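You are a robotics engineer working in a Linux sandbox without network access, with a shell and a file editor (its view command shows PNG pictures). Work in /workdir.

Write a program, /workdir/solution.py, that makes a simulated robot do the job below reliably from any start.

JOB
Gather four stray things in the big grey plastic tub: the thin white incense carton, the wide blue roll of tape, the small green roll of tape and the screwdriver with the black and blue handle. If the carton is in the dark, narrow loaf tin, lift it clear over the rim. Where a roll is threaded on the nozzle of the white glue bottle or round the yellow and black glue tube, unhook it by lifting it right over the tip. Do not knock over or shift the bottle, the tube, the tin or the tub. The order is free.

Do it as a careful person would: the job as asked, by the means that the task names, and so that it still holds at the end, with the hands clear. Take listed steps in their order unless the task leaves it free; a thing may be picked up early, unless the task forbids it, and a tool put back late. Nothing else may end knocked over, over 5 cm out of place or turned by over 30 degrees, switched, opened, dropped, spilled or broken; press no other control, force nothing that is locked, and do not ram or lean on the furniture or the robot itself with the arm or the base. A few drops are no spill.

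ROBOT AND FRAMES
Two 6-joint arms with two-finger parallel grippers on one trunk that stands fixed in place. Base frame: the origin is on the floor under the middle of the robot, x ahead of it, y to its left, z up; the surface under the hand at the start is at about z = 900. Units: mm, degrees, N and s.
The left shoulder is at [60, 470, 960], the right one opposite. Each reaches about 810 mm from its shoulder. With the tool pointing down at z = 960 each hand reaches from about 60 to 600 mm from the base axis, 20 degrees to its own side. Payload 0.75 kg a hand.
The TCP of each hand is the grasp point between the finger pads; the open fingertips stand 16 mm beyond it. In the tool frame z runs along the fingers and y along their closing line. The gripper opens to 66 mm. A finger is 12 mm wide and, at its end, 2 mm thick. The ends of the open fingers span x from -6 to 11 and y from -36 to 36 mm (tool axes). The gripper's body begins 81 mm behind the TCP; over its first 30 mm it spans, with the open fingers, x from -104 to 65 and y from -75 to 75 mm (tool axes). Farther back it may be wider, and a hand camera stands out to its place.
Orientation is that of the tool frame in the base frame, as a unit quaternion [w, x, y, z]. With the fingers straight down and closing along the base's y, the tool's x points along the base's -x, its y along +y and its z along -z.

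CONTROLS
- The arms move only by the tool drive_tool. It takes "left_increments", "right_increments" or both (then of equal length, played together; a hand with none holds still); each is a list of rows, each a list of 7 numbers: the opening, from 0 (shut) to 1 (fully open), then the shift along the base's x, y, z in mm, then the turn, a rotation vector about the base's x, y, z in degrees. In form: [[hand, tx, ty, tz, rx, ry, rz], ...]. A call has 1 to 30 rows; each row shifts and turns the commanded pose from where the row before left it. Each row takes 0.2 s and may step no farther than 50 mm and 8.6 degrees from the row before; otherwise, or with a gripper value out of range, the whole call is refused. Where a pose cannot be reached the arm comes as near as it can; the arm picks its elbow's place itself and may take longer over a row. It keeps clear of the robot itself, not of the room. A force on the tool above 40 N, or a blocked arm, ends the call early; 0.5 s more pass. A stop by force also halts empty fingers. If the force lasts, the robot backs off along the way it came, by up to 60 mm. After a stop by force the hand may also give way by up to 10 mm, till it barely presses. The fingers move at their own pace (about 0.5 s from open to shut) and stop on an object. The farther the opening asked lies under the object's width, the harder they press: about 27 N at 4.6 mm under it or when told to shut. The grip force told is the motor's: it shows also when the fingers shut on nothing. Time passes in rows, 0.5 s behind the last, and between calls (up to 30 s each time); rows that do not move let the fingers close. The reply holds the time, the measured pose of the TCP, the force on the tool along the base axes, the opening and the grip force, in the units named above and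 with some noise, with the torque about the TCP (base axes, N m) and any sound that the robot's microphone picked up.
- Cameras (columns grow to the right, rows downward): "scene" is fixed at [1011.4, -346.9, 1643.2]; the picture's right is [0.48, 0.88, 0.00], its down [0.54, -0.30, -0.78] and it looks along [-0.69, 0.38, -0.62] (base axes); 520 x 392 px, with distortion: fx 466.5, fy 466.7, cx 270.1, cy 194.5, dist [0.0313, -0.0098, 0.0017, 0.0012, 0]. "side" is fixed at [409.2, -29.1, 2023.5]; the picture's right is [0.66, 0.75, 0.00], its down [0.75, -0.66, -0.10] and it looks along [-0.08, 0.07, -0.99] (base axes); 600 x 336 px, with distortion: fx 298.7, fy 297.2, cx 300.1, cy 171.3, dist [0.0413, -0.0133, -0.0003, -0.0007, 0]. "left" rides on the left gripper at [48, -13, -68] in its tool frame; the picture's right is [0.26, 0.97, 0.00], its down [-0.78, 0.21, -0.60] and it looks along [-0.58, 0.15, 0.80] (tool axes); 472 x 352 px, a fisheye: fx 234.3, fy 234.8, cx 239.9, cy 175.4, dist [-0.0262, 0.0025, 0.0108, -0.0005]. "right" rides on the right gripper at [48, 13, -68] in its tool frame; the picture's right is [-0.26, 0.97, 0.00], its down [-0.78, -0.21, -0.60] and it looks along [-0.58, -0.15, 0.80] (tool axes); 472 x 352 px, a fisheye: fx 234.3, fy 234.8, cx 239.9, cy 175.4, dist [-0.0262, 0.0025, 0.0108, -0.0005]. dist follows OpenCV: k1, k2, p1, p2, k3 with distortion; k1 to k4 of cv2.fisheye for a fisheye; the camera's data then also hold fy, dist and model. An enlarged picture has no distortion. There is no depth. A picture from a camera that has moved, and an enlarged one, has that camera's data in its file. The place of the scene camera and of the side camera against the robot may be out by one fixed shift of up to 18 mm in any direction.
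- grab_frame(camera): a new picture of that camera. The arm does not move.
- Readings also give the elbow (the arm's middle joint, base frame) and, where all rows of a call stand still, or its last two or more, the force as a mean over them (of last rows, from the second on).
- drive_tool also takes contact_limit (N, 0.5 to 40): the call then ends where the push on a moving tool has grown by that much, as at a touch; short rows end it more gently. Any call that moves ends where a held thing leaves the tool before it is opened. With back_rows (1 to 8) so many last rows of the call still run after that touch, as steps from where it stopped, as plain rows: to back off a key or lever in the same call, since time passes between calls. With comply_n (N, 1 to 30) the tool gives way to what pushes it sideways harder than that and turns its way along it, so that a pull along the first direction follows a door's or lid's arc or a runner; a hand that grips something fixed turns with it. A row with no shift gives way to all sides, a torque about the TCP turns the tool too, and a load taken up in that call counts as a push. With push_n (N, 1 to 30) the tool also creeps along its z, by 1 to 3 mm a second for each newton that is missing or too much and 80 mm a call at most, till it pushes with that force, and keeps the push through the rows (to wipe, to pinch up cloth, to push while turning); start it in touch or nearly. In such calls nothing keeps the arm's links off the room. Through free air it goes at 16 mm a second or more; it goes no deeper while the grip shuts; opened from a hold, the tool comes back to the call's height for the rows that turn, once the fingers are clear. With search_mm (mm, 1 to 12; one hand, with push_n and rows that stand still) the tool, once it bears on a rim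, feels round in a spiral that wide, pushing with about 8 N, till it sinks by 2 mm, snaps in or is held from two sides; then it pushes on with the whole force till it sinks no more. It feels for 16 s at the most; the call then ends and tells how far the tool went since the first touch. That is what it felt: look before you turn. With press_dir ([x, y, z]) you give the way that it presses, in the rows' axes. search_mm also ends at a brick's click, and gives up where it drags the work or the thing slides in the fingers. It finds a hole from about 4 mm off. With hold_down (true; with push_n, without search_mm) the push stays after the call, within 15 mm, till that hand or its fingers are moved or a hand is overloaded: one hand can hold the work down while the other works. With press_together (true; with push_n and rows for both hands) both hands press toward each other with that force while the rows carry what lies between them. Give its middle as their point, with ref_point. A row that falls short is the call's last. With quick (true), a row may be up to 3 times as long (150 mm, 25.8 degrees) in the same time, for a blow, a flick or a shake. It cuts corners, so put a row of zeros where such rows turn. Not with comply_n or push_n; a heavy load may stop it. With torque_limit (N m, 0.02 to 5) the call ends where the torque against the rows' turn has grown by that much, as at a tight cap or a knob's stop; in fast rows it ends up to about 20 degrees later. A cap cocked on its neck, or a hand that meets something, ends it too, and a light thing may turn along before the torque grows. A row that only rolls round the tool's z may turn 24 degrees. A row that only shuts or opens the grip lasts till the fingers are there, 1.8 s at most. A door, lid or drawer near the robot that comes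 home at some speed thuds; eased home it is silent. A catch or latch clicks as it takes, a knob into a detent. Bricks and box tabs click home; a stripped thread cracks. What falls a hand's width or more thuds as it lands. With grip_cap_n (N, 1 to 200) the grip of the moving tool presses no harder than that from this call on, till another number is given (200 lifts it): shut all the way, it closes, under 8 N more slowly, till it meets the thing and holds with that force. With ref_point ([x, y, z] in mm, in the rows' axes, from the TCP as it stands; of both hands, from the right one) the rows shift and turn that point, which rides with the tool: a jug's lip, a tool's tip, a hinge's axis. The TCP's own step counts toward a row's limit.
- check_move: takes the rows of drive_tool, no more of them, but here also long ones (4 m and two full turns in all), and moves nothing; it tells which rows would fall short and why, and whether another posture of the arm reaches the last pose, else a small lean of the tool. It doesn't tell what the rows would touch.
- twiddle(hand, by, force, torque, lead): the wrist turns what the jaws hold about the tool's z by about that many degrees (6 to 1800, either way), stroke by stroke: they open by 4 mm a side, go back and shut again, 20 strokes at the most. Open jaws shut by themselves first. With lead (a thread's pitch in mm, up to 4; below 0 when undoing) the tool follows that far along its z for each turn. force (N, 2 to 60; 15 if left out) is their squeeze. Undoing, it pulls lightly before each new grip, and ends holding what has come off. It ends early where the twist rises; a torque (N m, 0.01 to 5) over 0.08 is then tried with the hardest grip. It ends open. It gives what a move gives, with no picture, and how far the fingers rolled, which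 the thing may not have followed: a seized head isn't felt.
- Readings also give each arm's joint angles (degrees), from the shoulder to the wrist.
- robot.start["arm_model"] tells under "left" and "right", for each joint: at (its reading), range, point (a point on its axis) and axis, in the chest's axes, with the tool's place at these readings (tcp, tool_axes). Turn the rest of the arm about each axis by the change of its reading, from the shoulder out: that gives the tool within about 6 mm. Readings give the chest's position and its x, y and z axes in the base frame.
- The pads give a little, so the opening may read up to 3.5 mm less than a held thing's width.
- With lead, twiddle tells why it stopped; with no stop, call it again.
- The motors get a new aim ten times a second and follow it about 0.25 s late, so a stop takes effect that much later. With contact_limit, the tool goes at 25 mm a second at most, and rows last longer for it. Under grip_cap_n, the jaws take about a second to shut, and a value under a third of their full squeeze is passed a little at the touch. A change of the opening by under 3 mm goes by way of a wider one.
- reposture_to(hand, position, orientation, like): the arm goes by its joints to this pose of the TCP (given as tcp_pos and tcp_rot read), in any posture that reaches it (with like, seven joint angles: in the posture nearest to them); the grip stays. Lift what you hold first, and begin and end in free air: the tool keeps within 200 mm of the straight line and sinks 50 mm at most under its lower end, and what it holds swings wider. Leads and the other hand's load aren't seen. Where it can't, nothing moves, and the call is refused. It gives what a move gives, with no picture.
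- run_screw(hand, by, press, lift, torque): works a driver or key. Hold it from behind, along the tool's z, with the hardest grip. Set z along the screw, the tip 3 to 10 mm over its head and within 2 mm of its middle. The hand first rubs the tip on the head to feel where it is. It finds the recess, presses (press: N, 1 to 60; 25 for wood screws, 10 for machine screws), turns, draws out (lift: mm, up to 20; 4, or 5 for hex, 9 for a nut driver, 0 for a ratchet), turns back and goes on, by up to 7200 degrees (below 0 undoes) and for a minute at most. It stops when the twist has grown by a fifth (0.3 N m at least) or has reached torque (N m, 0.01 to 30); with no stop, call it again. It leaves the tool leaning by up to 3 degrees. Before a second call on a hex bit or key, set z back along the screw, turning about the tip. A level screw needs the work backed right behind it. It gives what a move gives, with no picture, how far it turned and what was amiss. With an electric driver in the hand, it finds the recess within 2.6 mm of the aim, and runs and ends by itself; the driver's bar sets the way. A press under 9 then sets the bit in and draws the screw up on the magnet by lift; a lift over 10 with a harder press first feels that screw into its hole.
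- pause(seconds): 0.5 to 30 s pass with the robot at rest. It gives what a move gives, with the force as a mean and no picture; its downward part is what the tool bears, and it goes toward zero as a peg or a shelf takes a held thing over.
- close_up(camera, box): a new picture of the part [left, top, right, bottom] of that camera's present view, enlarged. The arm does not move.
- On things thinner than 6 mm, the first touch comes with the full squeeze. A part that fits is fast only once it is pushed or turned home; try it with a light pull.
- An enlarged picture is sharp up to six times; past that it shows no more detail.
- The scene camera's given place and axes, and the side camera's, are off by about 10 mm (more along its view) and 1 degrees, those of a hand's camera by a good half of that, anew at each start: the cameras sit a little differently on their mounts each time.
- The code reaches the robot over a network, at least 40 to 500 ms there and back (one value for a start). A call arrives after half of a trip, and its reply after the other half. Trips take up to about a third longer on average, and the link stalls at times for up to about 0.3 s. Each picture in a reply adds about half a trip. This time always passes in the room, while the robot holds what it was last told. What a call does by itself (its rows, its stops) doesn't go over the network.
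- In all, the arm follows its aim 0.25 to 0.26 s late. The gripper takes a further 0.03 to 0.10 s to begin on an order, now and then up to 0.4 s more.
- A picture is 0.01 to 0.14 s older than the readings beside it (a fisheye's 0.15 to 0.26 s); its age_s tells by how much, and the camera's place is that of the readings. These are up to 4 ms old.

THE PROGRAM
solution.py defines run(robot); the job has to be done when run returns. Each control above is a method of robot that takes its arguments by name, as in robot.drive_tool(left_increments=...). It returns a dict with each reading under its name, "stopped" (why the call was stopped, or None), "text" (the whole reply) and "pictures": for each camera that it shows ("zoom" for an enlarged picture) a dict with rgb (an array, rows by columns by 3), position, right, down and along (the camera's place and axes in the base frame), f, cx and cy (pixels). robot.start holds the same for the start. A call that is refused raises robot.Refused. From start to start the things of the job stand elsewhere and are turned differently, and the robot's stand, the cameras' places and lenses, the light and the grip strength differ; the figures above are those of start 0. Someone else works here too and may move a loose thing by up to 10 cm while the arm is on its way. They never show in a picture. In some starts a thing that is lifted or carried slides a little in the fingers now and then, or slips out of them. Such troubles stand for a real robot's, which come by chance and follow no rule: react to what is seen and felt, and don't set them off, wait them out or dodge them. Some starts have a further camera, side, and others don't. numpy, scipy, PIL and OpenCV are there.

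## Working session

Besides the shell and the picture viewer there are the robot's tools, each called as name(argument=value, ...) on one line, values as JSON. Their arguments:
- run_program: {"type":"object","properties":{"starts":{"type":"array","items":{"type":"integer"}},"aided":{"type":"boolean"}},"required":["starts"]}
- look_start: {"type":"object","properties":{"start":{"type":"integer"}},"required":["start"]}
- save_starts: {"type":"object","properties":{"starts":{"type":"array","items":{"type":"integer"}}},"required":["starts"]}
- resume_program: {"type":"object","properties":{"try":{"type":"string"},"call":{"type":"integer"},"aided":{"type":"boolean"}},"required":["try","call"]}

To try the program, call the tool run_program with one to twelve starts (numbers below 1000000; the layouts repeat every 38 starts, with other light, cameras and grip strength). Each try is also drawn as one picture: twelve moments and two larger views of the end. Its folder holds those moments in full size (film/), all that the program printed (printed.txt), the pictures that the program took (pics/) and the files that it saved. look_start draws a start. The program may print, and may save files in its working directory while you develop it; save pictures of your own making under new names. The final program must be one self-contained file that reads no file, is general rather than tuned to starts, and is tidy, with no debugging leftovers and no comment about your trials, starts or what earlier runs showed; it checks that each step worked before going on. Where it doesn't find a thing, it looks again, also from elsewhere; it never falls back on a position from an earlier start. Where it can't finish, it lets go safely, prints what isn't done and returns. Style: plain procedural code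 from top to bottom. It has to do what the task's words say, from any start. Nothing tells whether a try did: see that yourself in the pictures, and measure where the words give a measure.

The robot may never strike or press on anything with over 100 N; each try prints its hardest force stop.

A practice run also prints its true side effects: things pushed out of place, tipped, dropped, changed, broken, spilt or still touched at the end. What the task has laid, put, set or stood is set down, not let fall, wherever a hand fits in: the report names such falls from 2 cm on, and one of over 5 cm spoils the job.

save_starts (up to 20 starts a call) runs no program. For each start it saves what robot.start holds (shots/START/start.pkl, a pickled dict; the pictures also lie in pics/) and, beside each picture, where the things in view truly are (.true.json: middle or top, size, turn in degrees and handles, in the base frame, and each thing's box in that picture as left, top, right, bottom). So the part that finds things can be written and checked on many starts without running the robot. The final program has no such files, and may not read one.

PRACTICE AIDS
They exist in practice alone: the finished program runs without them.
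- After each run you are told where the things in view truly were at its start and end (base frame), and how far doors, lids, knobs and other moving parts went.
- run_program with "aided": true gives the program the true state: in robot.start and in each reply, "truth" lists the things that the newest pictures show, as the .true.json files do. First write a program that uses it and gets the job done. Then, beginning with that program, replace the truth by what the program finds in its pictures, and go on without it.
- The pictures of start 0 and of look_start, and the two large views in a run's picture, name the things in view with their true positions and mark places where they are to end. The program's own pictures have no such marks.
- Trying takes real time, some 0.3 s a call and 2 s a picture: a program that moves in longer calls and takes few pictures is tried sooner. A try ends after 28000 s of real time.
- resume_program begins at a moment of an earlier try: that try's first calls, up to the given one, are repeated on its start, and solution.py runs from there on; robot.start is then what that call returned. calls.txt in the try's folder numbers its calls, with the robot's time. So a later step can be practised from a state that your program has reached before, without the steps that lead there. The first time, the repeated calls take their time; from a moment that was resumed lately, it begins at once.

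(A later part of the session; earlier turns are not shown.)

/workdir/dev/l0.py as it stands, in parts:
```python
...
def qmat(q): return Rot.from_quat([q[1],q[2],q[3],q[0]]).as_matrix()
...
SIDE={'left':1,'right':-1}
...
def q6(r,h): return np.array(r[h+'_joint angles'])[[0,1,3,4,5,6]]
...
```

View /workdir/view/a.png

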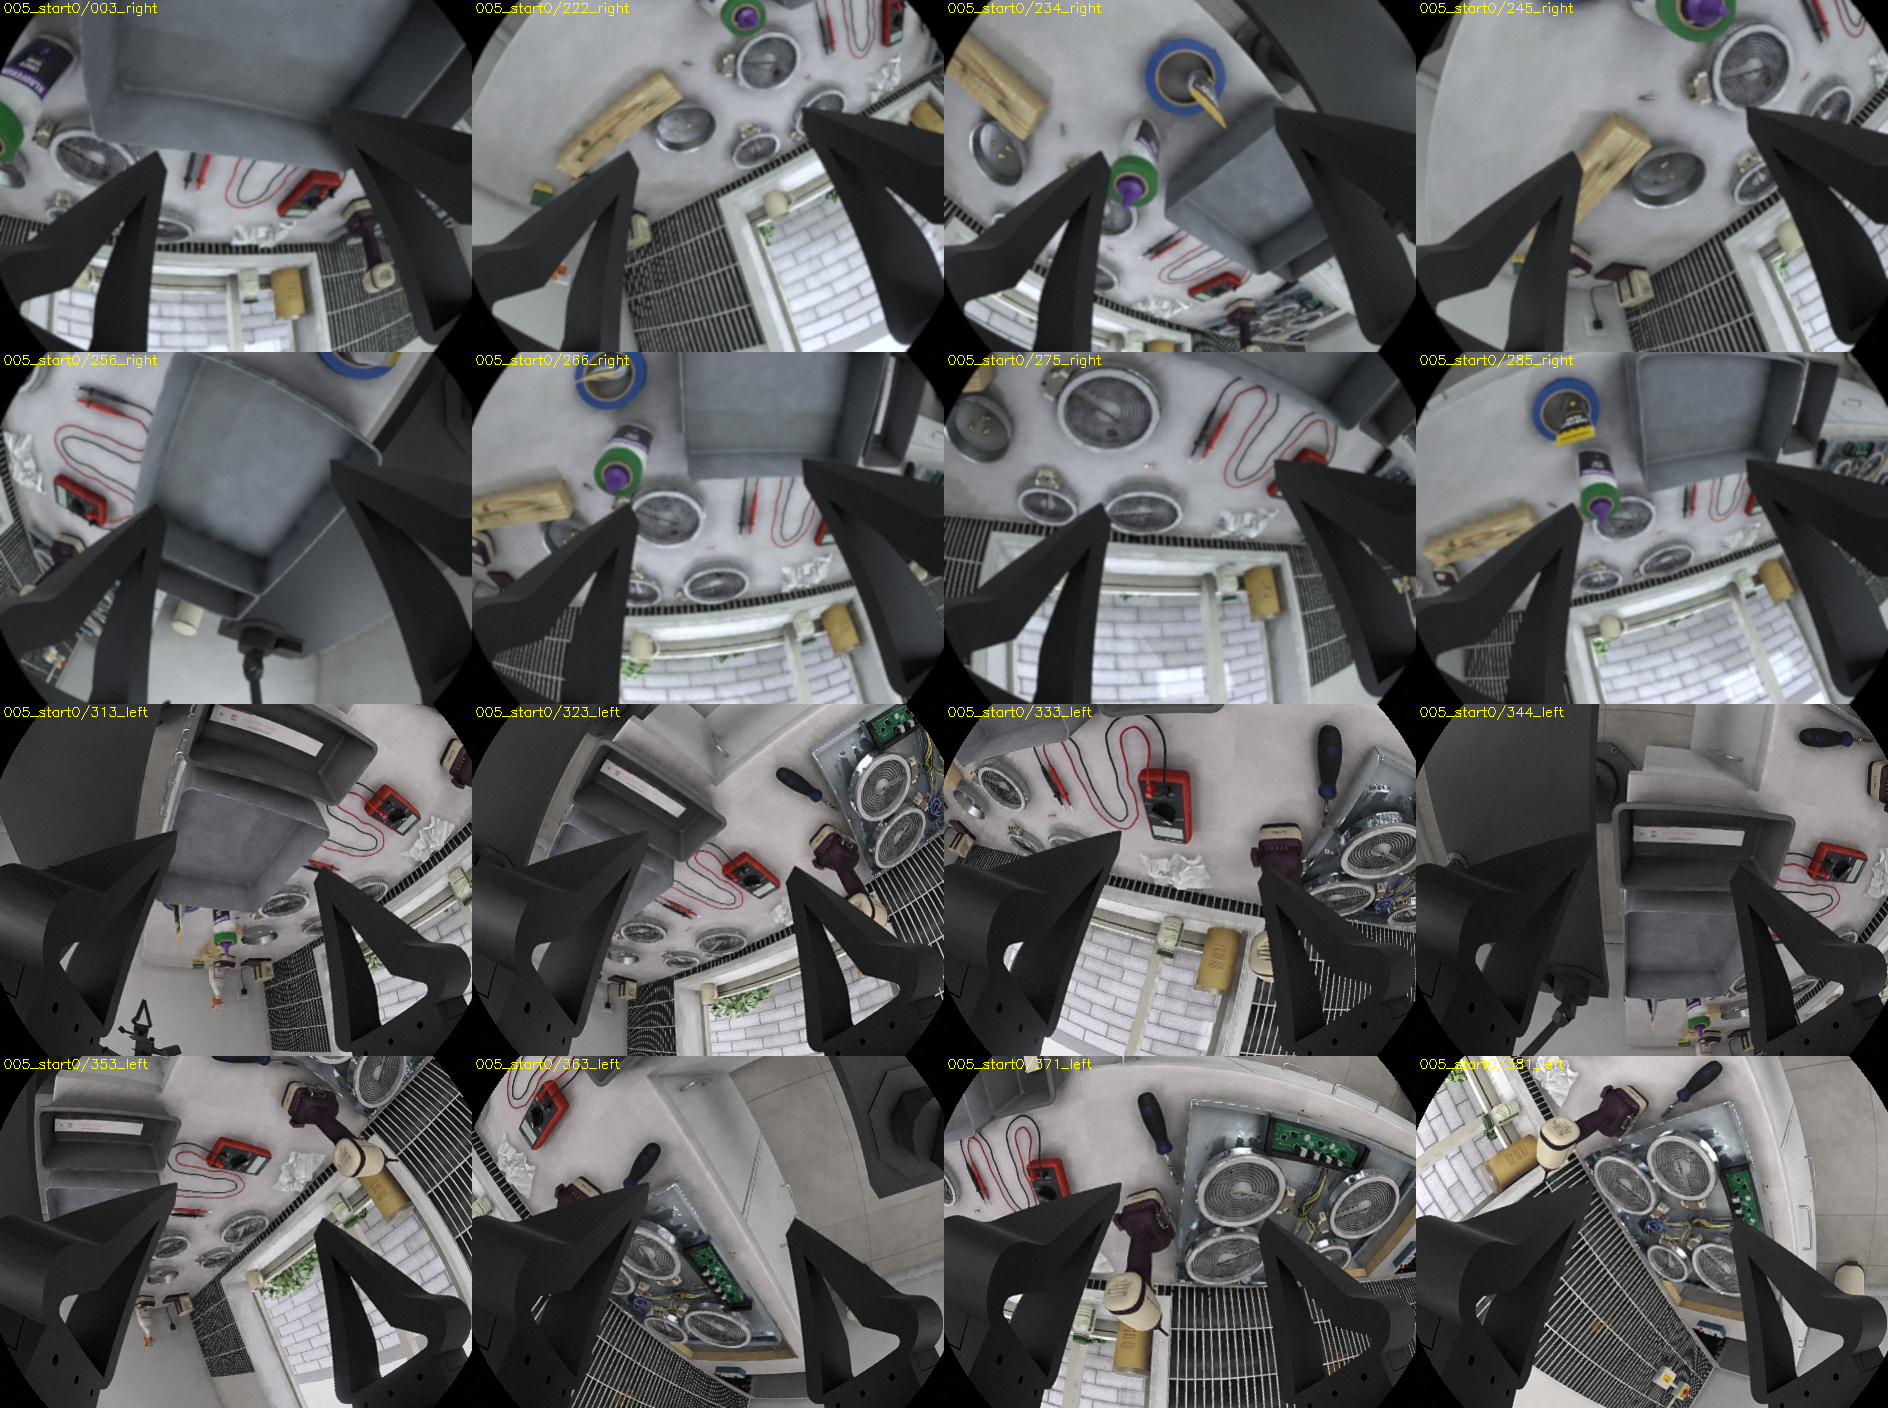

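```bash
cd /workdir/dev; cat > ba.py <<'EOF'
from l0 import *
import sys, scipy.sparse as sp
from scipy.sparse.linalg import spsolve
def rays(c,uv):
    x=(uv-[c['cx'],c['cy']])/[c['f'],c.get('fy',c['f'])]
    if c.get('model')=='fisheye':
        r=np.linalg.norm(x,axis=-1)+1e-12; t=r.copy(); k=c['dist']
        for _ in range(8): t=r/(1+k[0]*t**2+k[1]*t**4+k[2]*t**6+k[3]*t**8)
        return np.concatenate([x*(np.sin(t)/r)[...,None],np.cos(t)[...,None]],-1)
    v=np.concatenate([x,np.ones(x.shape[:-1]+(1,))],-1); return v/np.linalg.norm(v,axis=-1,keepdims=True)
def camR(c):
    M=np.stack([c['right'],c['down'],c['along']],1); u,_,v=np.linalg.svd(M); return u@v
def skew(v):
    S=np.zeros(v.shape[:-1]+(3,3)); S[...,0,1]=-v[...,2];S[...,0,2]=v[...,1];S[...,1,0]=v[...,2];S[...,1,2]=-v[...,0];S[...,2,0]=-v[...,1];S[...,2,1]=v[...,0]; return S
def run_ba(E):
    sift=cv2.SIFT_create(1500,contrastThreshold=0.015)
    masks={}
    for h in SIDE:
        G=np.array([e['pic']['rgb'].mean(2) for e in E if e['cam']==h and e['tag']=='r'])
        if len(G): masks[h]=cv2.erode((np.percentile(G,90,axis=0)>85).astype(np.uint8),np.ones((9,9)))
    F=[]
    for e in E:
        g=cv2.cvtColor(e['pic']['rgb'],cv2.COLOR_RGB2GRAY)
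        k,d=sift.detectAndCompute(g,masks[e['cam']]); uv=np.array([p.pt for p in k])-0.25
        d=np.sqrt(d/d.sum(1,keepdims=True)).astype(np.float32)
        F.append((rays(e['pic'],uv),d))
    R=np.array([camR(e['pic']) for e in E]); C=np.array([e['pic']['position'] for e in E])
    off=np.cumsum([0]+[len(f[0]) for f in F]); par=np.arange(off[-1]); members={i:{int(np.searchsorted(off,i,'right')-1)} for i in range(off[-1])}
    def find(a):
        while par[a]!=a: par[a]=par[par[a]]; a=par[a]
        return a
    allm=[]
    for i in range(len(E)):
        for j in range(i):
            if E[i]['tag'][0]=='j' and E[j]['tag'][0]=='j' and (i-j>2 and j%16): continue
            if (E[i]['tag'][0]=='j')!=(E[j]['tag'][0]=='j') and j%16: continue
            S=F[i][1]@F[j][1].T; b=S.argmax(1); s1=S.max(1); S2=S.copy(); S2[np.arange(len(b)),b]=-1
            ok=((1-s1)<0.6*(1-S2.max(1)))&(S.argmax(0)[b]==np.arange(len(b))); a=np.flatnonzero(ok); b=b[ok]
            if len(a)<15: continue
            u=F[i][0][a]; v=F[j][0][b]
            k=(u[:,2]>.35)&(v[:,2]>.35); a,b,u,v=a[k],b[k],u[k],v[k]
            if len(a)<15: continue
            Em,m=cv2.findEssentialMat(u[:,:2]/u[:,2:],v[:,:2]/v[:,2:],np.eye(3),cv2.RANSAC,0.999,0.005)
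            if m is None or m.sum()<15: continue
            m=m.ravel()>0; allm+=[(s1[x],off[i]+x,off[j]+y) for x,y in zip(a[m],b[m])]
    for _,x,y in sorted(allm,reverse=True):
        x,y=find(x),find(y)
        if x!=y and not members[x]&members[y]: par[x]=y; members[y]|=members.pop(x)
    root=np.array([find(i) for i in range(off[-1])]); cam=np.searchsorted(off,np.arange(off[-1]),'right')-1
    B=np.vstack([f[0] for f in F]); cnt=np.bincount(root,minlength=off[-1]); k=cnt[root]>=3
    pt=np.unique(root[k],return_inverse=True)[1]; cam=cam[k]; B=B[k]; n=pt.max()+1
    W=np.einsum('nij,nj->ni',R[cam],B); Pm=np.eye(3)-W[:,:,None]*W[:,None,:]
    A=np.zeros((n,3,3)); b=np.zeros((n,3)); np.add.at(A,pt,Pm); np.add.at(b,pt,np.einsum('nij,nj->ni',Pm,C[cam]))
    X0=np.zeros((n,3)); np.add.at(X0,pt,C[cam]+W*600); X0/=np.bincount(pt)[:,None]
    X=np.linalg.solve(A+1e-2*np.eye(3),(b+1e-2*X0)[...,None])[...,0]
    bad=np.zeros(n,bool); bad[pt[((X[pt]-C[cam])*W).sum(1)<100]]=True; X[bad]=X0[bad]
    R0,C0=R.copy(),C.copy(); m=len(E)
    for it in range(70):
        d=X[pt]-C[cam]; L=np.linalg.norm(d,axis=1); u=d/L[:,None]; W=np.einsum('nij,nj->ni',R[cam],B)
        r=(u-W)*234; e=np.linalg.norm(r,axis=1); sc=max(0.6,15*0.85**it); w=1/(1+(e/sc)**2)/0.3**2
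        Jx=(np.eye(3)-u[:,:,None]*u[:,None,:])/L[:,None,None]*234; Jc=np.concatenate([-Jx,skew(W)*234],2)
        V=np.zeros((n,3,3)); np.add.at(V,pt,np.einsum('n,nki,nkj->nij',w,Jx,Jx)); V+=np.eye(3)*(1/60**2)
        gx=np.zeros((n,3)); np.add.at(gx,pt,np.einsum('n,nki,nk->ni',w,Jx,r))
        U=np.zeros((m,6,6)); np.add.at(U,cam,np.einsum('n,nki,nkj->nij',w,Jc,Jc))
        gc=np.zeros((m,6)); np.add.at(gc,cam,np.einsum('n,nki,nk->ni',w,Jc,r))
        pw=np.array([1/10**2]*3+[1/np.radians(8)**2]*3)[None]*np.array([1 if e_['tag']=='r' else .02 for e_ in E])[:,None]
        U+=pw[:,:,None]*np.eye(6); gc+=pw*np.hstack([C-C0,Rot.from_matrix(R@R0.transpose(0,2,1)).as_rotvec()])
        Wm=np.einsum('n,nki,nkj->nij',w,Jc,Jx)
        ii=(cam[:,None,None]*6+np.arange(6)[None,:,None])+np.zeros((1,1,3),int); jj=(pt[:,None,None]*3+np.arange(3)[None,None,:])+np.zeros((1,6,1),int)
        Ws=sp.csr_matrix((Wm.ravel(),(ii.ravel(),jj.ravel())),shape=(6*m,3*n))
        Vi=sp.bsr_matrix((np.linalg.inv(V),np.arange(n),np.arange(n+1)))
        Y=Ws@Vi; S=sp.bsr_matrix((U,np.arange(m),np.arange(m+1))).toarray()-(Y@Ws.T).toarray()
        dc=-np.linalg.solve(S,gc.ravel()-Y@gx.ravel()); dx=-(Vi@(gx.ravel()+Ws.T@dc)); dc=dc.reshape(m,6)
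        C=C+dc[:,:3]; R=Rot.from_rotvec(dc[:,3:]).as_matrix()@R; X=X+dx.reshape(n,3)
    print('points',n,'obs',len(pt),'median px',np.median(e),'inl',(e<1).mean())
    sd=np.sqrt(np.diag(np.linalg.inv(S))).reshape(m,6)
    return R,C,np.bincount(cam[e<1],minlength=m),X
if __name__=='__main__':
    d=sys.argv[1]; L=pickle.load(open(d+'/log.pkl','rb'))
    E=[e for e in L if e['kind']=='pic' and e['cam'] in SIDE and e['box'] is None]
    R,C,n,X=run_ba(E)
    pickle.dump((R,C,n,X),open(d+'/ba.pkl','wb'))
EOF
export OMP_NUM_THREADS=1 OPENBLAS_NUM_THREADS=1; (time python3 ba.py ../runs/005_start0) 2>&1 | grep -v '^$' & (python3 ba.py ../runs/005_start9); wait
cat > ba2.py <<'EOF'
from ba import *
d=sys.argv[1]; L=pickle.load(open(d+'/log.pkl','rb'))
E=[e for e in L if e['kind']=='pic' and e['cam'] in SIDE and e['box'] is None]
R,C,n,X=pickle.load(open(d+'/ba.pkl','rb'))
for i,e in enumerate(E):
    h=e['cam']; Rt=qmat(e['reply'][h+'_tcp_rot']); R0=camR(e['pic']); dR=R[i]@R0.T
    tcp=C[i]+dR@(np.array(e['reply'][h+'_tcp_pos'])-e['pic']['position'])
    if e['tag']=='r' or i%2==0: print(i,h[0],e['tag'],n[i],q6(e['reply'],h),'dtcp',np.round(tcp-e['reply'][h+'_tcp_pos'],1),'rot world',Rot.from_matrix(dR).as_rotvec(degrees=True),'tool',Rt.T@Rot.from_matrix(dR).as_rotvec(degrees=True))
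EOF
python3 ba2.py ../runs/005_start0
```

```text
points 6262 obs 71902 median px 0.36759563135228984 inl 0.7717865984256349
real	2m49.777s
user	2m45.645s
sys	0m2.683s
points 6856 obs 71578 median px 0.34890362045809165 inl 0.783299337785353
0 r j 608 [48.2  6.  78.2 -5.8 75.6 18.3] dtcp [  6.9 -29.9  16.8] rot world [-3.66 -3.61  2.97] tool [ 3.59 -1.21 -4.57]
2 r j0 276 [49.1  6.3 78.3 -5.6 75.9 18.7] dtcp [  6.8 -30.8  14.7] rot world [-3.73 -3.08  2.87] tool [ 3.48 -0.68 -4.36]
4 r j0 330 [51.1  6.3 78.3 -5.5 75.9 18.6] dtcp [  8.2 -32.   13.9] rot world [-3.8  -3.14  2.85] tool [ 3.6  -0.51 -4.38]
6 r j0 325 [50.4  6.3 78.4 -5.4 75.9 18.5] dtcp [  7.5 -31.8  13.9] rot world [-3.78 -3.15  2.88] tool [ 3.58 -0.6  -4.4 ]
8 r j0 328 [49.3  6.3 78.5 -5.6 75.9 18.1] dtcp [  7.  -30.9  14.7] rot world [-3.71 -3.16  2.9 ] tool [ 3.53 -0.7  -4.39]
10 r j0 358 [48.4  6.4 78.6 -5.6 75.9 18.3] dtcp [  6.2 -30.   15.3] rot world [-3.76 -3.09  2.89] tool [ 3.54 -0.71 -4.36]
12 r j0 313 [46.2  6.3 78.6 -5.4 76.  18.3] dtcp [  4.5 -28.3  16.6] rot world [-3.8  -3.03  2.84] tool [ 3.53 -0.81 -4.31]
14 r j0 324 [47.   6.4 78.6 -5.6 76.  18.3] dtcp [  5.  -28.8  16. ] rot world [-3.78 -3.02  2.87] tool [ 3.52 -0.76 -4.32]
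16 r j0 634 [48.1  6.4 78.6 -5.6 76.  18.5] dtcp [  6.1 -29.9  15.7] rot world [-3.77 -3.07  2.87] tool [ 3.54 -0.73 -4.34]
18 r j1 409 [48.1  6.4 78.5 -5.6 76.3 18.3] dtcp [  6.1 -29.8  15.9] rot world [-3.79 -3.05  2.86] tool [ 3.57 -0.69 -4.32]
20 r j1 428 [48.1  5.2 78.5 -5.4 76.3 18.3] dtcp [  6.4 -28.9  13.9] rot world [-3.77 -3.05  2.81] tool [ 3.48 -0.68 -4.34]
22 r j1 544 [48.1  5.1 78.5 -5.4 76.1 18.3] dtcp [  6.2 -29.2  14.2] rot world [-3.77 -3.06  2.86] tool [ 3.45 -0.68 -4.4 ]
24 r j1 488 [48.1  5.1 78.5 -5.4 76.  18.3] dtcp [  6.1 -29.   14.4] rot world [-3.78 -3.06  2.85] tool [ 3.45 -0.67 -4.4 ]
26 r j1 398 [48.1  6.  78.5 -5.4 76.1 18.2] dtcp [  6.  -29.4  15.3] rot world [-3.79 -3.06  2.86] tool [ 3.52 -0.69 -4.36]
28 r j1 430 [48.1  8.  78.5 -5.4 76.  18.2] dtcp [  6.  -30.7  17.3] rot world [-3.8  -3.07  2.86] tool [ 3.68 -0.72 -4.24]
30 r j1 543 [48.1  8.  78.5 -5.5 76.  18.2] dtcp [  6.  -30.7  17.5] rot world [-3.77 -3.05  2.86] tool [ 3.66 -0.72 -4.22]
32 r j1 620 [48.1  8.  78.6 -5.5 76.  18.3] dtcp [  6.1 -30.8  17.3] rot world [-3.77 -3.04  2.85] tool [ 3.65 -0.72 -4.21]
34 r j2 406 [48.1  7.9 78.1 -5.4 76.1 18.2] dtcp [  5.6 -30.6  16.6] rot world [-3.78 -3.04  2.87] tool [ 3.62 -0.69 -4.27]
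36 r j2 460 [48.1  7.9 75.8 -5.5 76.2 18.2] dtcp [  4.7 -30.9  14.6] rot world [-3.78 -3.01  2.85] tool [ 3.45 -0.64 -4.38]
38 r j2 465 [48.1  7.8 76.  -5.5 76.2 18.2] dtcp [  4.8 -31.1  14.8] rot world [-3.72 -3.08  2.86] tool [ 3.44 -0.73 -4.37]
40 r j2 422 [48.1  7.8 77.3 -5.6 76.  18.3] dtcp [  5.3 -30.8  16. ] rot world [-3.76 -3.09  2.87] tool [ 3.54 -0.74 -4.34]
42 r j2 396 [48.1  7.7 78.4 -5.6 76.  18.3] dtcp [  5.8 -30.6  17. ] rot world [-3.78 -3.03  2.86] tool [ 3.62 -0.7  -4.25]
44 r j2 379 [48.2  7.7 80.2 -5.6 76.  18.4] dtcp [  6.6 -30.4  18.2] rot world [-3.8  -3.05  2.88] tool [ 3.75 -0.72 -4.17]
46 r j2 370 [48.2  7.6 79.7 -5.6 76.2 18.3] dtcp [  6.5 -30.5  17.6] rot world [-3.74 -3.    2.88] tool [ 3.66 -0.71 -4.17]
48 r j2 538 [48.1  7.6 78.7 -5.4 76.2 18.3] dtcp [  6.2 -30.3  16.8] rot world [-3.8  -3.06  2.86] tool [ 3.67 -0.7  -4.24]
50 r j3 427 [48.1  7.5 78.5 -5.  76.2 18.4] dtcp [  6.3 -30.9  16.5] rot world [-3.76 -3.07  2.9 ] tool [ 3.63 -0.71 -4.27]
52 r j3 422 [48.2  7.5 78.6 -2.9 76.  18.6] dtcp [  6.5 -31.3  15.6] rot world [-3.74 -3.1   2.95] tool [ 3.63 -0.64 -4.32]
54 r j3 414 [48.1  7.4 78.6 -3.3 76.3 18.6] dtcp [  6.6 -31.5  15.5] rot world [-3.72 -3.09  2.94] tool [ 3.62 -0.67 -4.3 ]
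56 r j3 428 [48.1  7.4 78.6 -4.2 76.2 18.6] dtcp [  6.3 -31.   15.9] rot world [-3.73 -3.08  2.91] tool [ 3.61 -0.71 -4.29]
58 r j3 444 [48.1  7.4 78.5 -5.3 76.2 18.6] dtcp [  6.1 -30.3  16.4] rot world [-3.78 -3.04  2.87] tool [ 3.61 -0.7  -4.27]
60 r j3 424 [48.1  7.3 78.4 -7.5 76.2 18.5] dtcp [  5.3 -29.5  17.4] rot world [-3.8  -3.01  2.81] tool [ 3.58 -0.78 -4.24]
62 r j3 461 [48.1  7.3 78.4 -6.5 76.2 18.1] dtcp [  5.7 -29.8  16.7] rot world [-3.78 -3.02  2.85] tool [ 3.59 -0.73 -4.25]
64 r j3 583 [48.1  7.3 78.4 -5.8 76.1 18.1] dtcp [  5.8 -30.1  16.7] rot world [-3.78 -3.05  2.83] tool [ 3.61 -0.72 -4.25]
66 r j4 448 [48.1  7.2 78.4 -5.5 76.6 18.1] dtcp [  6.  -30.2  16. ] rot world [-3.78 -3.05  2.84] tool [ 3.64 -0.72 -4.23]
68 r j4 395 [48.1  7.2 78.4 -5.7 78.9 18.3] dtcp [  6.6 -29.8  16.3] rot world [-3.79 -3.01  2.84] tool [ 3.78 -0.74 -4.08]
70 r j4 387 [48.1  7.2 78.4 -5.7 78.3 18.3] dtcp [  6.8 -30.   16.3] rot world [-3.77 -3.01  2.85] tool [ 3.72 -0.74 -4.12]
72 r j4 413 [48.1  7.2 78.4 -5.7 77.6 18.3] dtcp [  6.3 -29.8  16.3] rot world [-3.8  -3.02  2.84] tool [ 3.7  -0.72 -4.17]
74 r j4 419 [48.1  7.2 78.4 -5.7 76.7 18.3] dtcp [  6.  -30.1  16.5] rot world [-3.75 -3.04  2.86] tool [ 3.6  -0.74 -4.24]
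76 r j4 470 [48.1  7.2 78.3 -5.6 74.6 18.4] dtcp [  5.1 -30.7  16.2] rot world [-3.84 -3.02  2.85] tool [ 3.51 -0.61 -4.39]
78 r j4 458 [48.1  7.1 78.4 -5.5 74.9 18.4] dtcp [  5.7 -30.6  16. ] rot world [-3.72 -3.11  2.89] tool [ 3.48 -0.76 -4.38]
80 r j4 541 [48.1  7.1 78.4 -5.5 76.2 18.4] dtcp [  5.9 -30.1  16.3] rot world [-3.76 -3.01  2.84] tool [ 3.58 -0.68 -4.25]
82 r j5 450 [48.1  7.1 78.4 -5.5 76.2 19.1] dtcp [  6.  -30.5  16.2] rot world [-3.76 -3.05  2.88] tool [ 3.57 -0.76 -4.29]
84 r j5 418 [48.1  7.1 78.3 -5.6 76.3 21.1] dtcp [  5.9 -30.8  15.9] rot world [-3.72 -3.01  3.01] tool [ 3.45 -0.87 -4.4 ]
86 r j5 445 [48.1  7.1 78.3 -5.6 76.3 20.4] dtcp [  6.1 -30.9  15.8] rot world [-3.75 -3.07  2.88] tool [ 3.55 -0.88 -4.29]
88 r j5 456 [48.1  7.1 78.4 -5.6 76.2 19.4] dtcp [  6.2 -30.6  15.9] rot world [-3.73 -3.05  2.89] tool [ 3.53 -0.8  -4.3 ]
90 r j5 467 [48.1  7.  78.4 -5.6 76.2 18.4] dtcp [  5.9 -29.9  16.1] rot world [-3.8  -3.09  2.84] tool [ 3.64 -0.74 -4.28]
92 r j5 432 [48.1  7.  78.4 -5.6 76.1 16.4] dtcp [  5.9 -29.8  16.2] rot world [-3.82 -3.08  2.76] tool [ 3.68 -0.6  -4.21]
94 r j5 470 [48.1  7.  78.5 -5.6 76.1 17.2] dtcp [  5.7 -29.3  16.3] rot world [-3.8  -3.05  2.84] tool [ 3.63 -0.63 -4.28]
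96 r j5 441 [48.1  7.  78.4 -5.4 76.1 17.8] dtcp [  5.8 -29.9  16.1] rot world [-3.8  -3.06  2.86] tool [ 3.62 -0.67 -4.3 ]
97 r r 211 [ 23.  -11.8  69.3   1.5 115.4 -14.6] dtcp [11.7 10.2 -8.5] rot world [-3.63 -2.29  2.46] tool [ 3.92  0.42 -2.99]
98 r r 145 [  8.3  -8.8  53.6   1.3 109.6  25.9] dtcp [  3.1  13.2 -12.6] rot world [-3.32 -2.48  2.36] tool [ 1.22 -2.68 -3.75]
99 r r 231 [ 10.8 -11.5  81.1   1.6  73.9  -1.2] dtcp [-3.9 14.6 11.2] rot world [-4.03 -2.36  2.62] tool [ 1.99 -1.42 -4.76]
100 r r 114 [ 7.8  3.  75.1 -0.6 68.2 86.7] dtcp [-28.    5.   16.5] rot world [-3.97 -2.84  2.78] tool [-2.2  -2.19 -4.68]
101 r r 213 [ 11.8 -17.2  94.7   1.4  72.  -79.1] dtcp [-4.9 26.4 13. ] rot world [-4.63 -2.44  2.49] tool [ 1.91  2.75 -4.73]
102 r r 169 [ 19.2  -9.9  76.1   1.1 113.9 -39.2] dtcp [ 7.1 15.  -1.8] rot world [-3.75 -2.24  2.59] tool [ 3.82  2.08 -2.61]
103 r r 241 [ 20.8 -18.   80.5   2.   81.3 -25.1] dtcp [ 2.5 13.8  1.3] rot world [-4.26 -2.56  2.41] tool [ 2.58  0.41 -4.87]
104 r r 219 [  9.6  -8.5  83.7   1.5  71.9 -80.3] dtcp [-13.7  29.   12.6] rot world [-4.58 -2.42  2.4 ] tool [ 1.98  2.51 -4.73]
105 r r 96 [  9.4  -7.7  70.9  -0.2 112.9  67.4] dtcp [-3.9  3.2 -0.2] rot world [-3.05 -2.67  2.52] tool [-0.74 -3.84 -2.74]
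106 r r 148 [ 9.4 -5.3 77.6  0.5 89.7 43.6] dtcp [-6.9  4.9 12.1] rot world [-3.52 -2.57  2.76] tool [ 0.72 -3.35 -3.85]
107 r r 230 [ 17.6 -21.9  88.3   0.8  78.1  46.6] dtcp [5.1 0.9 1.2] rot world [-3.82 -2.88  2.64] tool [ 0.35 -2.61 -4.79]
108 r r 144 [ 14.6 -16.5  64.6   0.1 114.8  55.8] dtcp [  9.1   4.2 -15.2] rot world [-3.27 -2.72  2.35] tool [ 0.2  -3.49 -3.38]
109 r r 197 [ 17.2 -18.2  93.7   0.5  78.5  51.6] dtcp [ 3.6 -2.5 10.2] rot world [-3.68 -2.73  2.87] tool [ 0.47 -2.98 -4.49]
110 r r 115 [ 38.    5.4  62.9   0.7  99.9 -90.4] dtcp [-16.2  -5.8  -1.3] rot world [-4.2  -3.25  2.51] tool [-0.11  4.69 -3.54]
111 r r 202 [26.4 19.1 49.6  1.1 85.  11.5] dtcp [-19.6 -10.4  15.9] rot world [-3.83 -2.7   2.65] tool [ 2.78 -1.23 -4.45]
112 r r 262 [43.5  6.9 63.4  0.8 82.8 25. ] dtcp [ -0.6 -26.8   2.8] rot world [-3.65 -3.12  2.75] tool [ 2.86 -1.01 -4.63]
113 r r 227 [ 34.8   5.4  48.1   0.5 106.6  41.4] dtcp [ -0.9 -16.6  -9.2] rot world [-3.33 -2.87  2.47] tool [ 2.18 -2.48 -3.82]
114 r r 219 [ 37.6   9.4  43.3   0.7 116.3  24.5] dtcp [  1.8 -14.8  -9. ] rot world [-3.38 -2.69  2.39] tool [ 3.44 -1.59 -3.18]
115 r r 265 [ 31.4  15.7  41.6   0.8 100.   16.1] dtcp [-11.3 -12.7   1.5] rot world [-3.66 -2.73  2.48] tool [ 3.01 -1.24 -4.06]
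116 r r 167 [ 50.2  22.9  24.1   0.7 110.5  19.5] dtcp [  1.2 -29.6 -10.1] rot world [-3.46 -2.96  2.28] tool [ 3.35 -0.32 -3.82]
117 r r 159 [ 39.9  12.8  52.7   1.2 120.2 -12. ] dtcp [  1.2 -13.3  -1.2] rot world [-3.63 -2.41  2.5 ] tool [ 4.34  1.49 -2.06]
118 r r 213 [27.  12.6 50.4  1.3 90.3 -3.9] dtcp [-15.4  -4.8   7.5] rot world [-3.98 -2.53  2.58] tool [ 3.04 -0.14 -4.44]
119 r r 120 [ 13.5  13.9  48.2   1.  117.6 -68.1] dtcp [-17.5  22.    4.3] rot world [-3.84 -2.4   2.45] tool [ 2.87  3.47 -2.49]
120 r r 204 [ 15.2 -13.   74.9   1.1 106.6  18.6] dtcp [ 8.9  6.6 -2. ] rot world [-3.44 -2.37  2.57] tool [ 2.76 -2.31 -3.33]
121 r r 250 [ 26.5 -13.1  84.1   1.7  75.2 -43.6] dtcp [-3.9  9.6  6.2] rot world [-4.47 -2.81  2.48] tool [ 2.44  1.77 -5.  ]
122 r r 191 [ 41.6 -23.   77.8   0.7 101.5  33. ] dtcp [ 24.6  -6.4 -14.3] rot world [-3.46 -3.03  2.53] tool [ 2.73 -1.66 -4.17]
123 r r 132 [ 30.    3.2  61.1   0.4 113.9  43.9] dtcp [  1.  -14.1  -0.4] rot world [-3.1  -2.56  2.67] tool [ 2.35 -3.15 -2.8 ]
124 r r 240 [37.2 15.5 51.5  0.3 88.  44.6] dtcp [-10.6 -28.5   6. ] rot world [-3.57 -3.01  2.66] tool [ 2.05 -2.34 -4.39]
125 r r 203 [ 20.2   9.8  56.4   1.2 106.  -22.7] dtcp [-9.3  7.1  6.9] rot world [-3.77 -2.34  2.57] tool [ 3.96  0.78 -3.16]
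126 r r 206 [ 28.6 -26.2  93.7   1.8  74.6 -14.5] dtcp [11.8  6.4  3.8] rot world [-4.29 -2.85  2.48] tool [ 2.51  0.33 -5.13]
127 r r 160 [ 17.1 -26.4  94.3   0.9  91.7  16.3] dtcp [17.6  6.4  4.3] rot world [-3.73 -2.53  2.75] tool [ 2.6  -2.08 -4.1 ]
128 r r 116 [ 43.1 -10.9  76.8   1.2 102.7 -59.5] dtcp [ 6.2 -2.1 -5.9] rot world [-4.14 -3.14  2.4 ] tool [ 1.79  4.27 -3.37]
129 r r 214 [ 28.2 -18.4  74.5   1.7  93.8 -66.8] dtcp [ 0.9 15.1 -9.8] rot world [-4.37 -2.79  2.19] tool [ 1.57  3.01 -4.49]
130 r r 224 [ 38.6 -13.1  80.    0.9  84.4  15.6] dtcp [ 10.2 -10.1  -1.5] rot world [-3.81 -3.06  2.7 ] tool [ 2.89 -0.75 -4.71]
131 r r 82 [ 40.6  -0.9  72.8   1.1 109.2 -61.3] dtcp [-0.7 -4.8 -0.8] rot world [-4.06 -2.89  2.67] tool [ 1.95  4.64 -2.57]
132 r r 248 [ 13.  -10.   74.7   1.3 102.8 -37.5] dtcp [ 3.3 21.2  1.7] rot world [-3.99 -1.98  2.61] tool [ 3.48  1.49 -3.51]
133 l r 171 [ 57.3  -2.5  68.5  -0.2  93.8 -27.2] dtcp [10.1 18.5  3.1] rot world [-1.41 -3.58  0.33] tool [-3.41 -1.77  0.46]
134 l r 203 [ 40.2   6.3  63.3   0.2  78.6 -26. ] dtcp [-7.5  9.2  9.5] rot world [-1.47 -2.95  0.08] tool [-2.04 -2.57  0.36]
135 l r 179 [ 37.2   8.7  54.1  -0.6 102.5  81.8] dtcp [0.9 6.6 7.7] rot world [-1.98 -2.26 -0.13] tool [ 3.   -0.18  0.04]
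136 l r 148 [ 49.2 -22.7  89.7  -0.7  90.6  45.8] dtcp [19.8  5.3 -0.1] rot world [-1.54 -2.36 -0.02] tool [ 1.45 -2.41  0.28]
137 l r 265 [ 33.2  -6.8  64.8   0.4 107.3 -28.2] dtcp [ 5.3  0.9 -5.5] rot world [-1.08 -3.3   0.45] tool [-2.46 -2.48 -0.18]
138 l r 145 [ 20.9  22.1  39.1   0.6 119.5 -63.9] dtcp [-7.7 -8.1  8.4] rot world [-0.55 -3.56  0.25] tool [-3.5  -0.86 -0.22]
139 l r 216 [39.4 -0.4 62.1 -0.7 96.9 76.3] dtcp [5.2 7.3 3.2] rot world [-2.01 -2.02 -0.13] tool [ 2.83 -0.38 -0.02]
140 l r 155 [39.9  7.9 69.6  0.1 64.1 -3.8] dtcp [-9.7  8.2 17.6] rot world [-1.55 -2.52 -0.19] tool [-0.41 -2.91  0.42]
141 l r 223 [30.9  6.3 71.5 -0.1 70.8 14.7] dtcp [-7.8 -1.3 16.6] rot world [-1.48 -2.29 -0.36] tool [ 0.95 -2.56  0.26]
142 l r 227 [38.3  0.2 73.8 -0.2 75.  12.2] dtcp [-2.7  5.1 11.8] rot world [-1.47 -2.48 -0.11] tool [ 0.34 -2.85  0.28]
143 l r 186 [ 25.3   9.6  52.2   0.7 114.2 -62.3] dtcp [-3.2 -3.5  3.5] rot world [-0.69 -3.67  0.29] tool [-3.65 -0.81 -0.18]
144 l r 261 [ 29.5 -19.7  90.2  -0.8  81.4  87.1] dtcp [12.1 -2.2  3.3] rot world [-2.37 -1.9  -0.63] tool [ 2.88  1.15 -0.02]
145 l r 128 [ 47.1  -3.2  73.7   0.7 108.4 -54.3] dtcp [12.   9.7  3.2] rot world [-0.97 -4.28  0.08] tool [-4.39 -0.09  0.01]
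146 l r 263 [ 36.6  -2.3  68.9   0.6  85.6 -34.6] dtcp [-2.3  5.3  3.7] rot world [-1.39 -3.12  0.27] tool [-2.53 -2.3   0.14]
147 l r 200 [ 32.2  -0.7  44.9   0.7 110.  -73.3] dtcp [ -0.3   5.5 -11.5] rot world [-1.97 -3.33  0.7 ] tool [-3.82 -0.71 -0.54]
148 l r 235 [ 17.1   1.9  63.    0.6  96.8 -73.5] dtcp [ -5.  -11.    1.3] rot world [-1.22 -3.39  0.1 ] tool [-3.42 -1.15 -0.1 ]
149 l r 224 [ 23.   -8.1  62.    1.   93.1 -55.3] dtcp [-1.7 -2.7 -8.5] rot world [-1.73 -2.88  0.53] tool [-2.69 -1.98 -0.64]
150 l r 239 [ 17.  -10.1  80.5   0.3 103.7 -26.7] dtcp [  8.9 -12.8   0.5] rot world [-0.57 -2.87  0.07] tool [-1.58 -2.47 -0.02]
151 l r 169 [ 26.6 -34.3  95.7   0.8  97.  -79.2] dtcp [18.8 -3.8 -8.8] rot world [-1.64 -3.42  0.56] tool [-3.78 -0.44 -0.44]
152 l r 172 [ 50.5 -19.8  90.7   0.5  83.3 -57.4] dtcp [14.9 11.3 -0.3] rot world [-1.78 -3.7   0.16] tool [-4.01 -0.64  0.64]
153 l r 236 [ 23.6 -19.7  90.2  -0.6  94.1  66.3] dtcp [15.8 -8.1  1.5] rot world [-1.81 -1.97 -0.33] tool [ 2.69 -0.17  0.06]
154 l r 167 [ 16.7  -1.1  56.4  -0.5 103.2  84.2] dtcp [ 1.9 -8.4 -3.1] rot world [-2.51 -1.91 -0.12] tool [ 2.71  1.51 -0.59]
155 l r 234 [24.4 -4.5 81.3 -0.3 68.  31.5] dtcp [-2.6 -7.6 10.7] rot world [-1.79 -1.91 -0.46] tool [ 2.11 -1.61 -0.12]
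156 l r 226 [ 18.2 -17.1  84.9   0.4  88.1 -12.4] dtcp [  7.6 -11.3  -2.1] rot world [-1.29 -2.42  0.19] tool [-0.23 -2.72 -0.35]
157 l r 169 [ 10.6  15.   40.9   0.  112.5  -2.8] dtcp [ -5.3 -18.    1.1] rot world [-1.04 -2.17  0.45] tool [ 0.41 -2.34 -0.56]
158 l r 161 [ 21.5  10.3  53.2   0.8 117.1 -84.3] dtcp [-2.1 -5.6  3.3] rot world [-0.72 -3.78  0.16] tool [-3.83  0.37 -0.11]
159 l r 199 [ 8.7 -2.  81.6  0.  70.7 29.2] dtcp [ -1.6 -22.7  11. ] rot world [-1.79 -1.73 -0.41] tool [ 2.29 -0.99 -0.38]
160 l r 209 [ 13.5 -11.5  88.1  -0.6  65.6  83.4] dtcp [  2.4 -14.1   7.6] rot world [-2.66 -1.81 -1.06] tool [ 2.64  2.06 -0.52]
161 l r 211 [ 11.5 -12.1  68.   -0.4  88.3  57.2] dtcp [  3.8 -12.4  -6.5] rot world [-2.61 -1.56 -0.15] tool [ 2.75  0.5  -1.21]
162 l r 247 [  9.6 -10.2  86.6  -0.3  73.9  49.4] dtcp [  3.3 -19.    6.7] rot world [-2.08 -1.72 -0.54] tool [ 2.72  0.04 -0.42]
163 l r 191 [ 31.1   9.5  51.7  -0.4 117.7  54.9] dtcp [ 3.9 -0.6  3.9] rot world [-1.2  -2.34  0.19] tool [ 2.05 -1.65 -0.21]
164 l r 242 [ 26.1 -11.9  81.7   0.4  99.4 -28.9] dtcp [ 8.5 -6.4  0.1] rot world [-0.65 -3.04  0.25] tool [-2.15 -2.26 -0.09]
165 l r 69 [ 45.4  -9.1  82.5  -0.6 109.4  85.9] dtcp [20.6  3.2  3.7] rot world [-1.33 -2.66  0.  ] tool [ 2.75 -1.14 -0.08]
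166 l r 212 [ 30.6  14.6  42.5   0.6 117.5 -73. ] dtcp [-4.6  2.1  3.3] rot world [-1.01 -3.85  0.38] tool [-3.99 -0.03 -0.24]
167 l r 173 [ 20.2   6.2  61.5  -0.3 112.2  47.7] dtcp [  4.3 -10.6   5.5] rot world [-1.06 -2.08 -0.  ] tool [ 1.91 -1.35 -0.01]
168 l r 216 [ 18.8   5.7  65.2   0.7  73.9 -64.9] dtcp [-13.5  -9.6   7.2] rot world [-1.87 -3.07  0.45] tool [-3.02 -1.85 -0.78]
```

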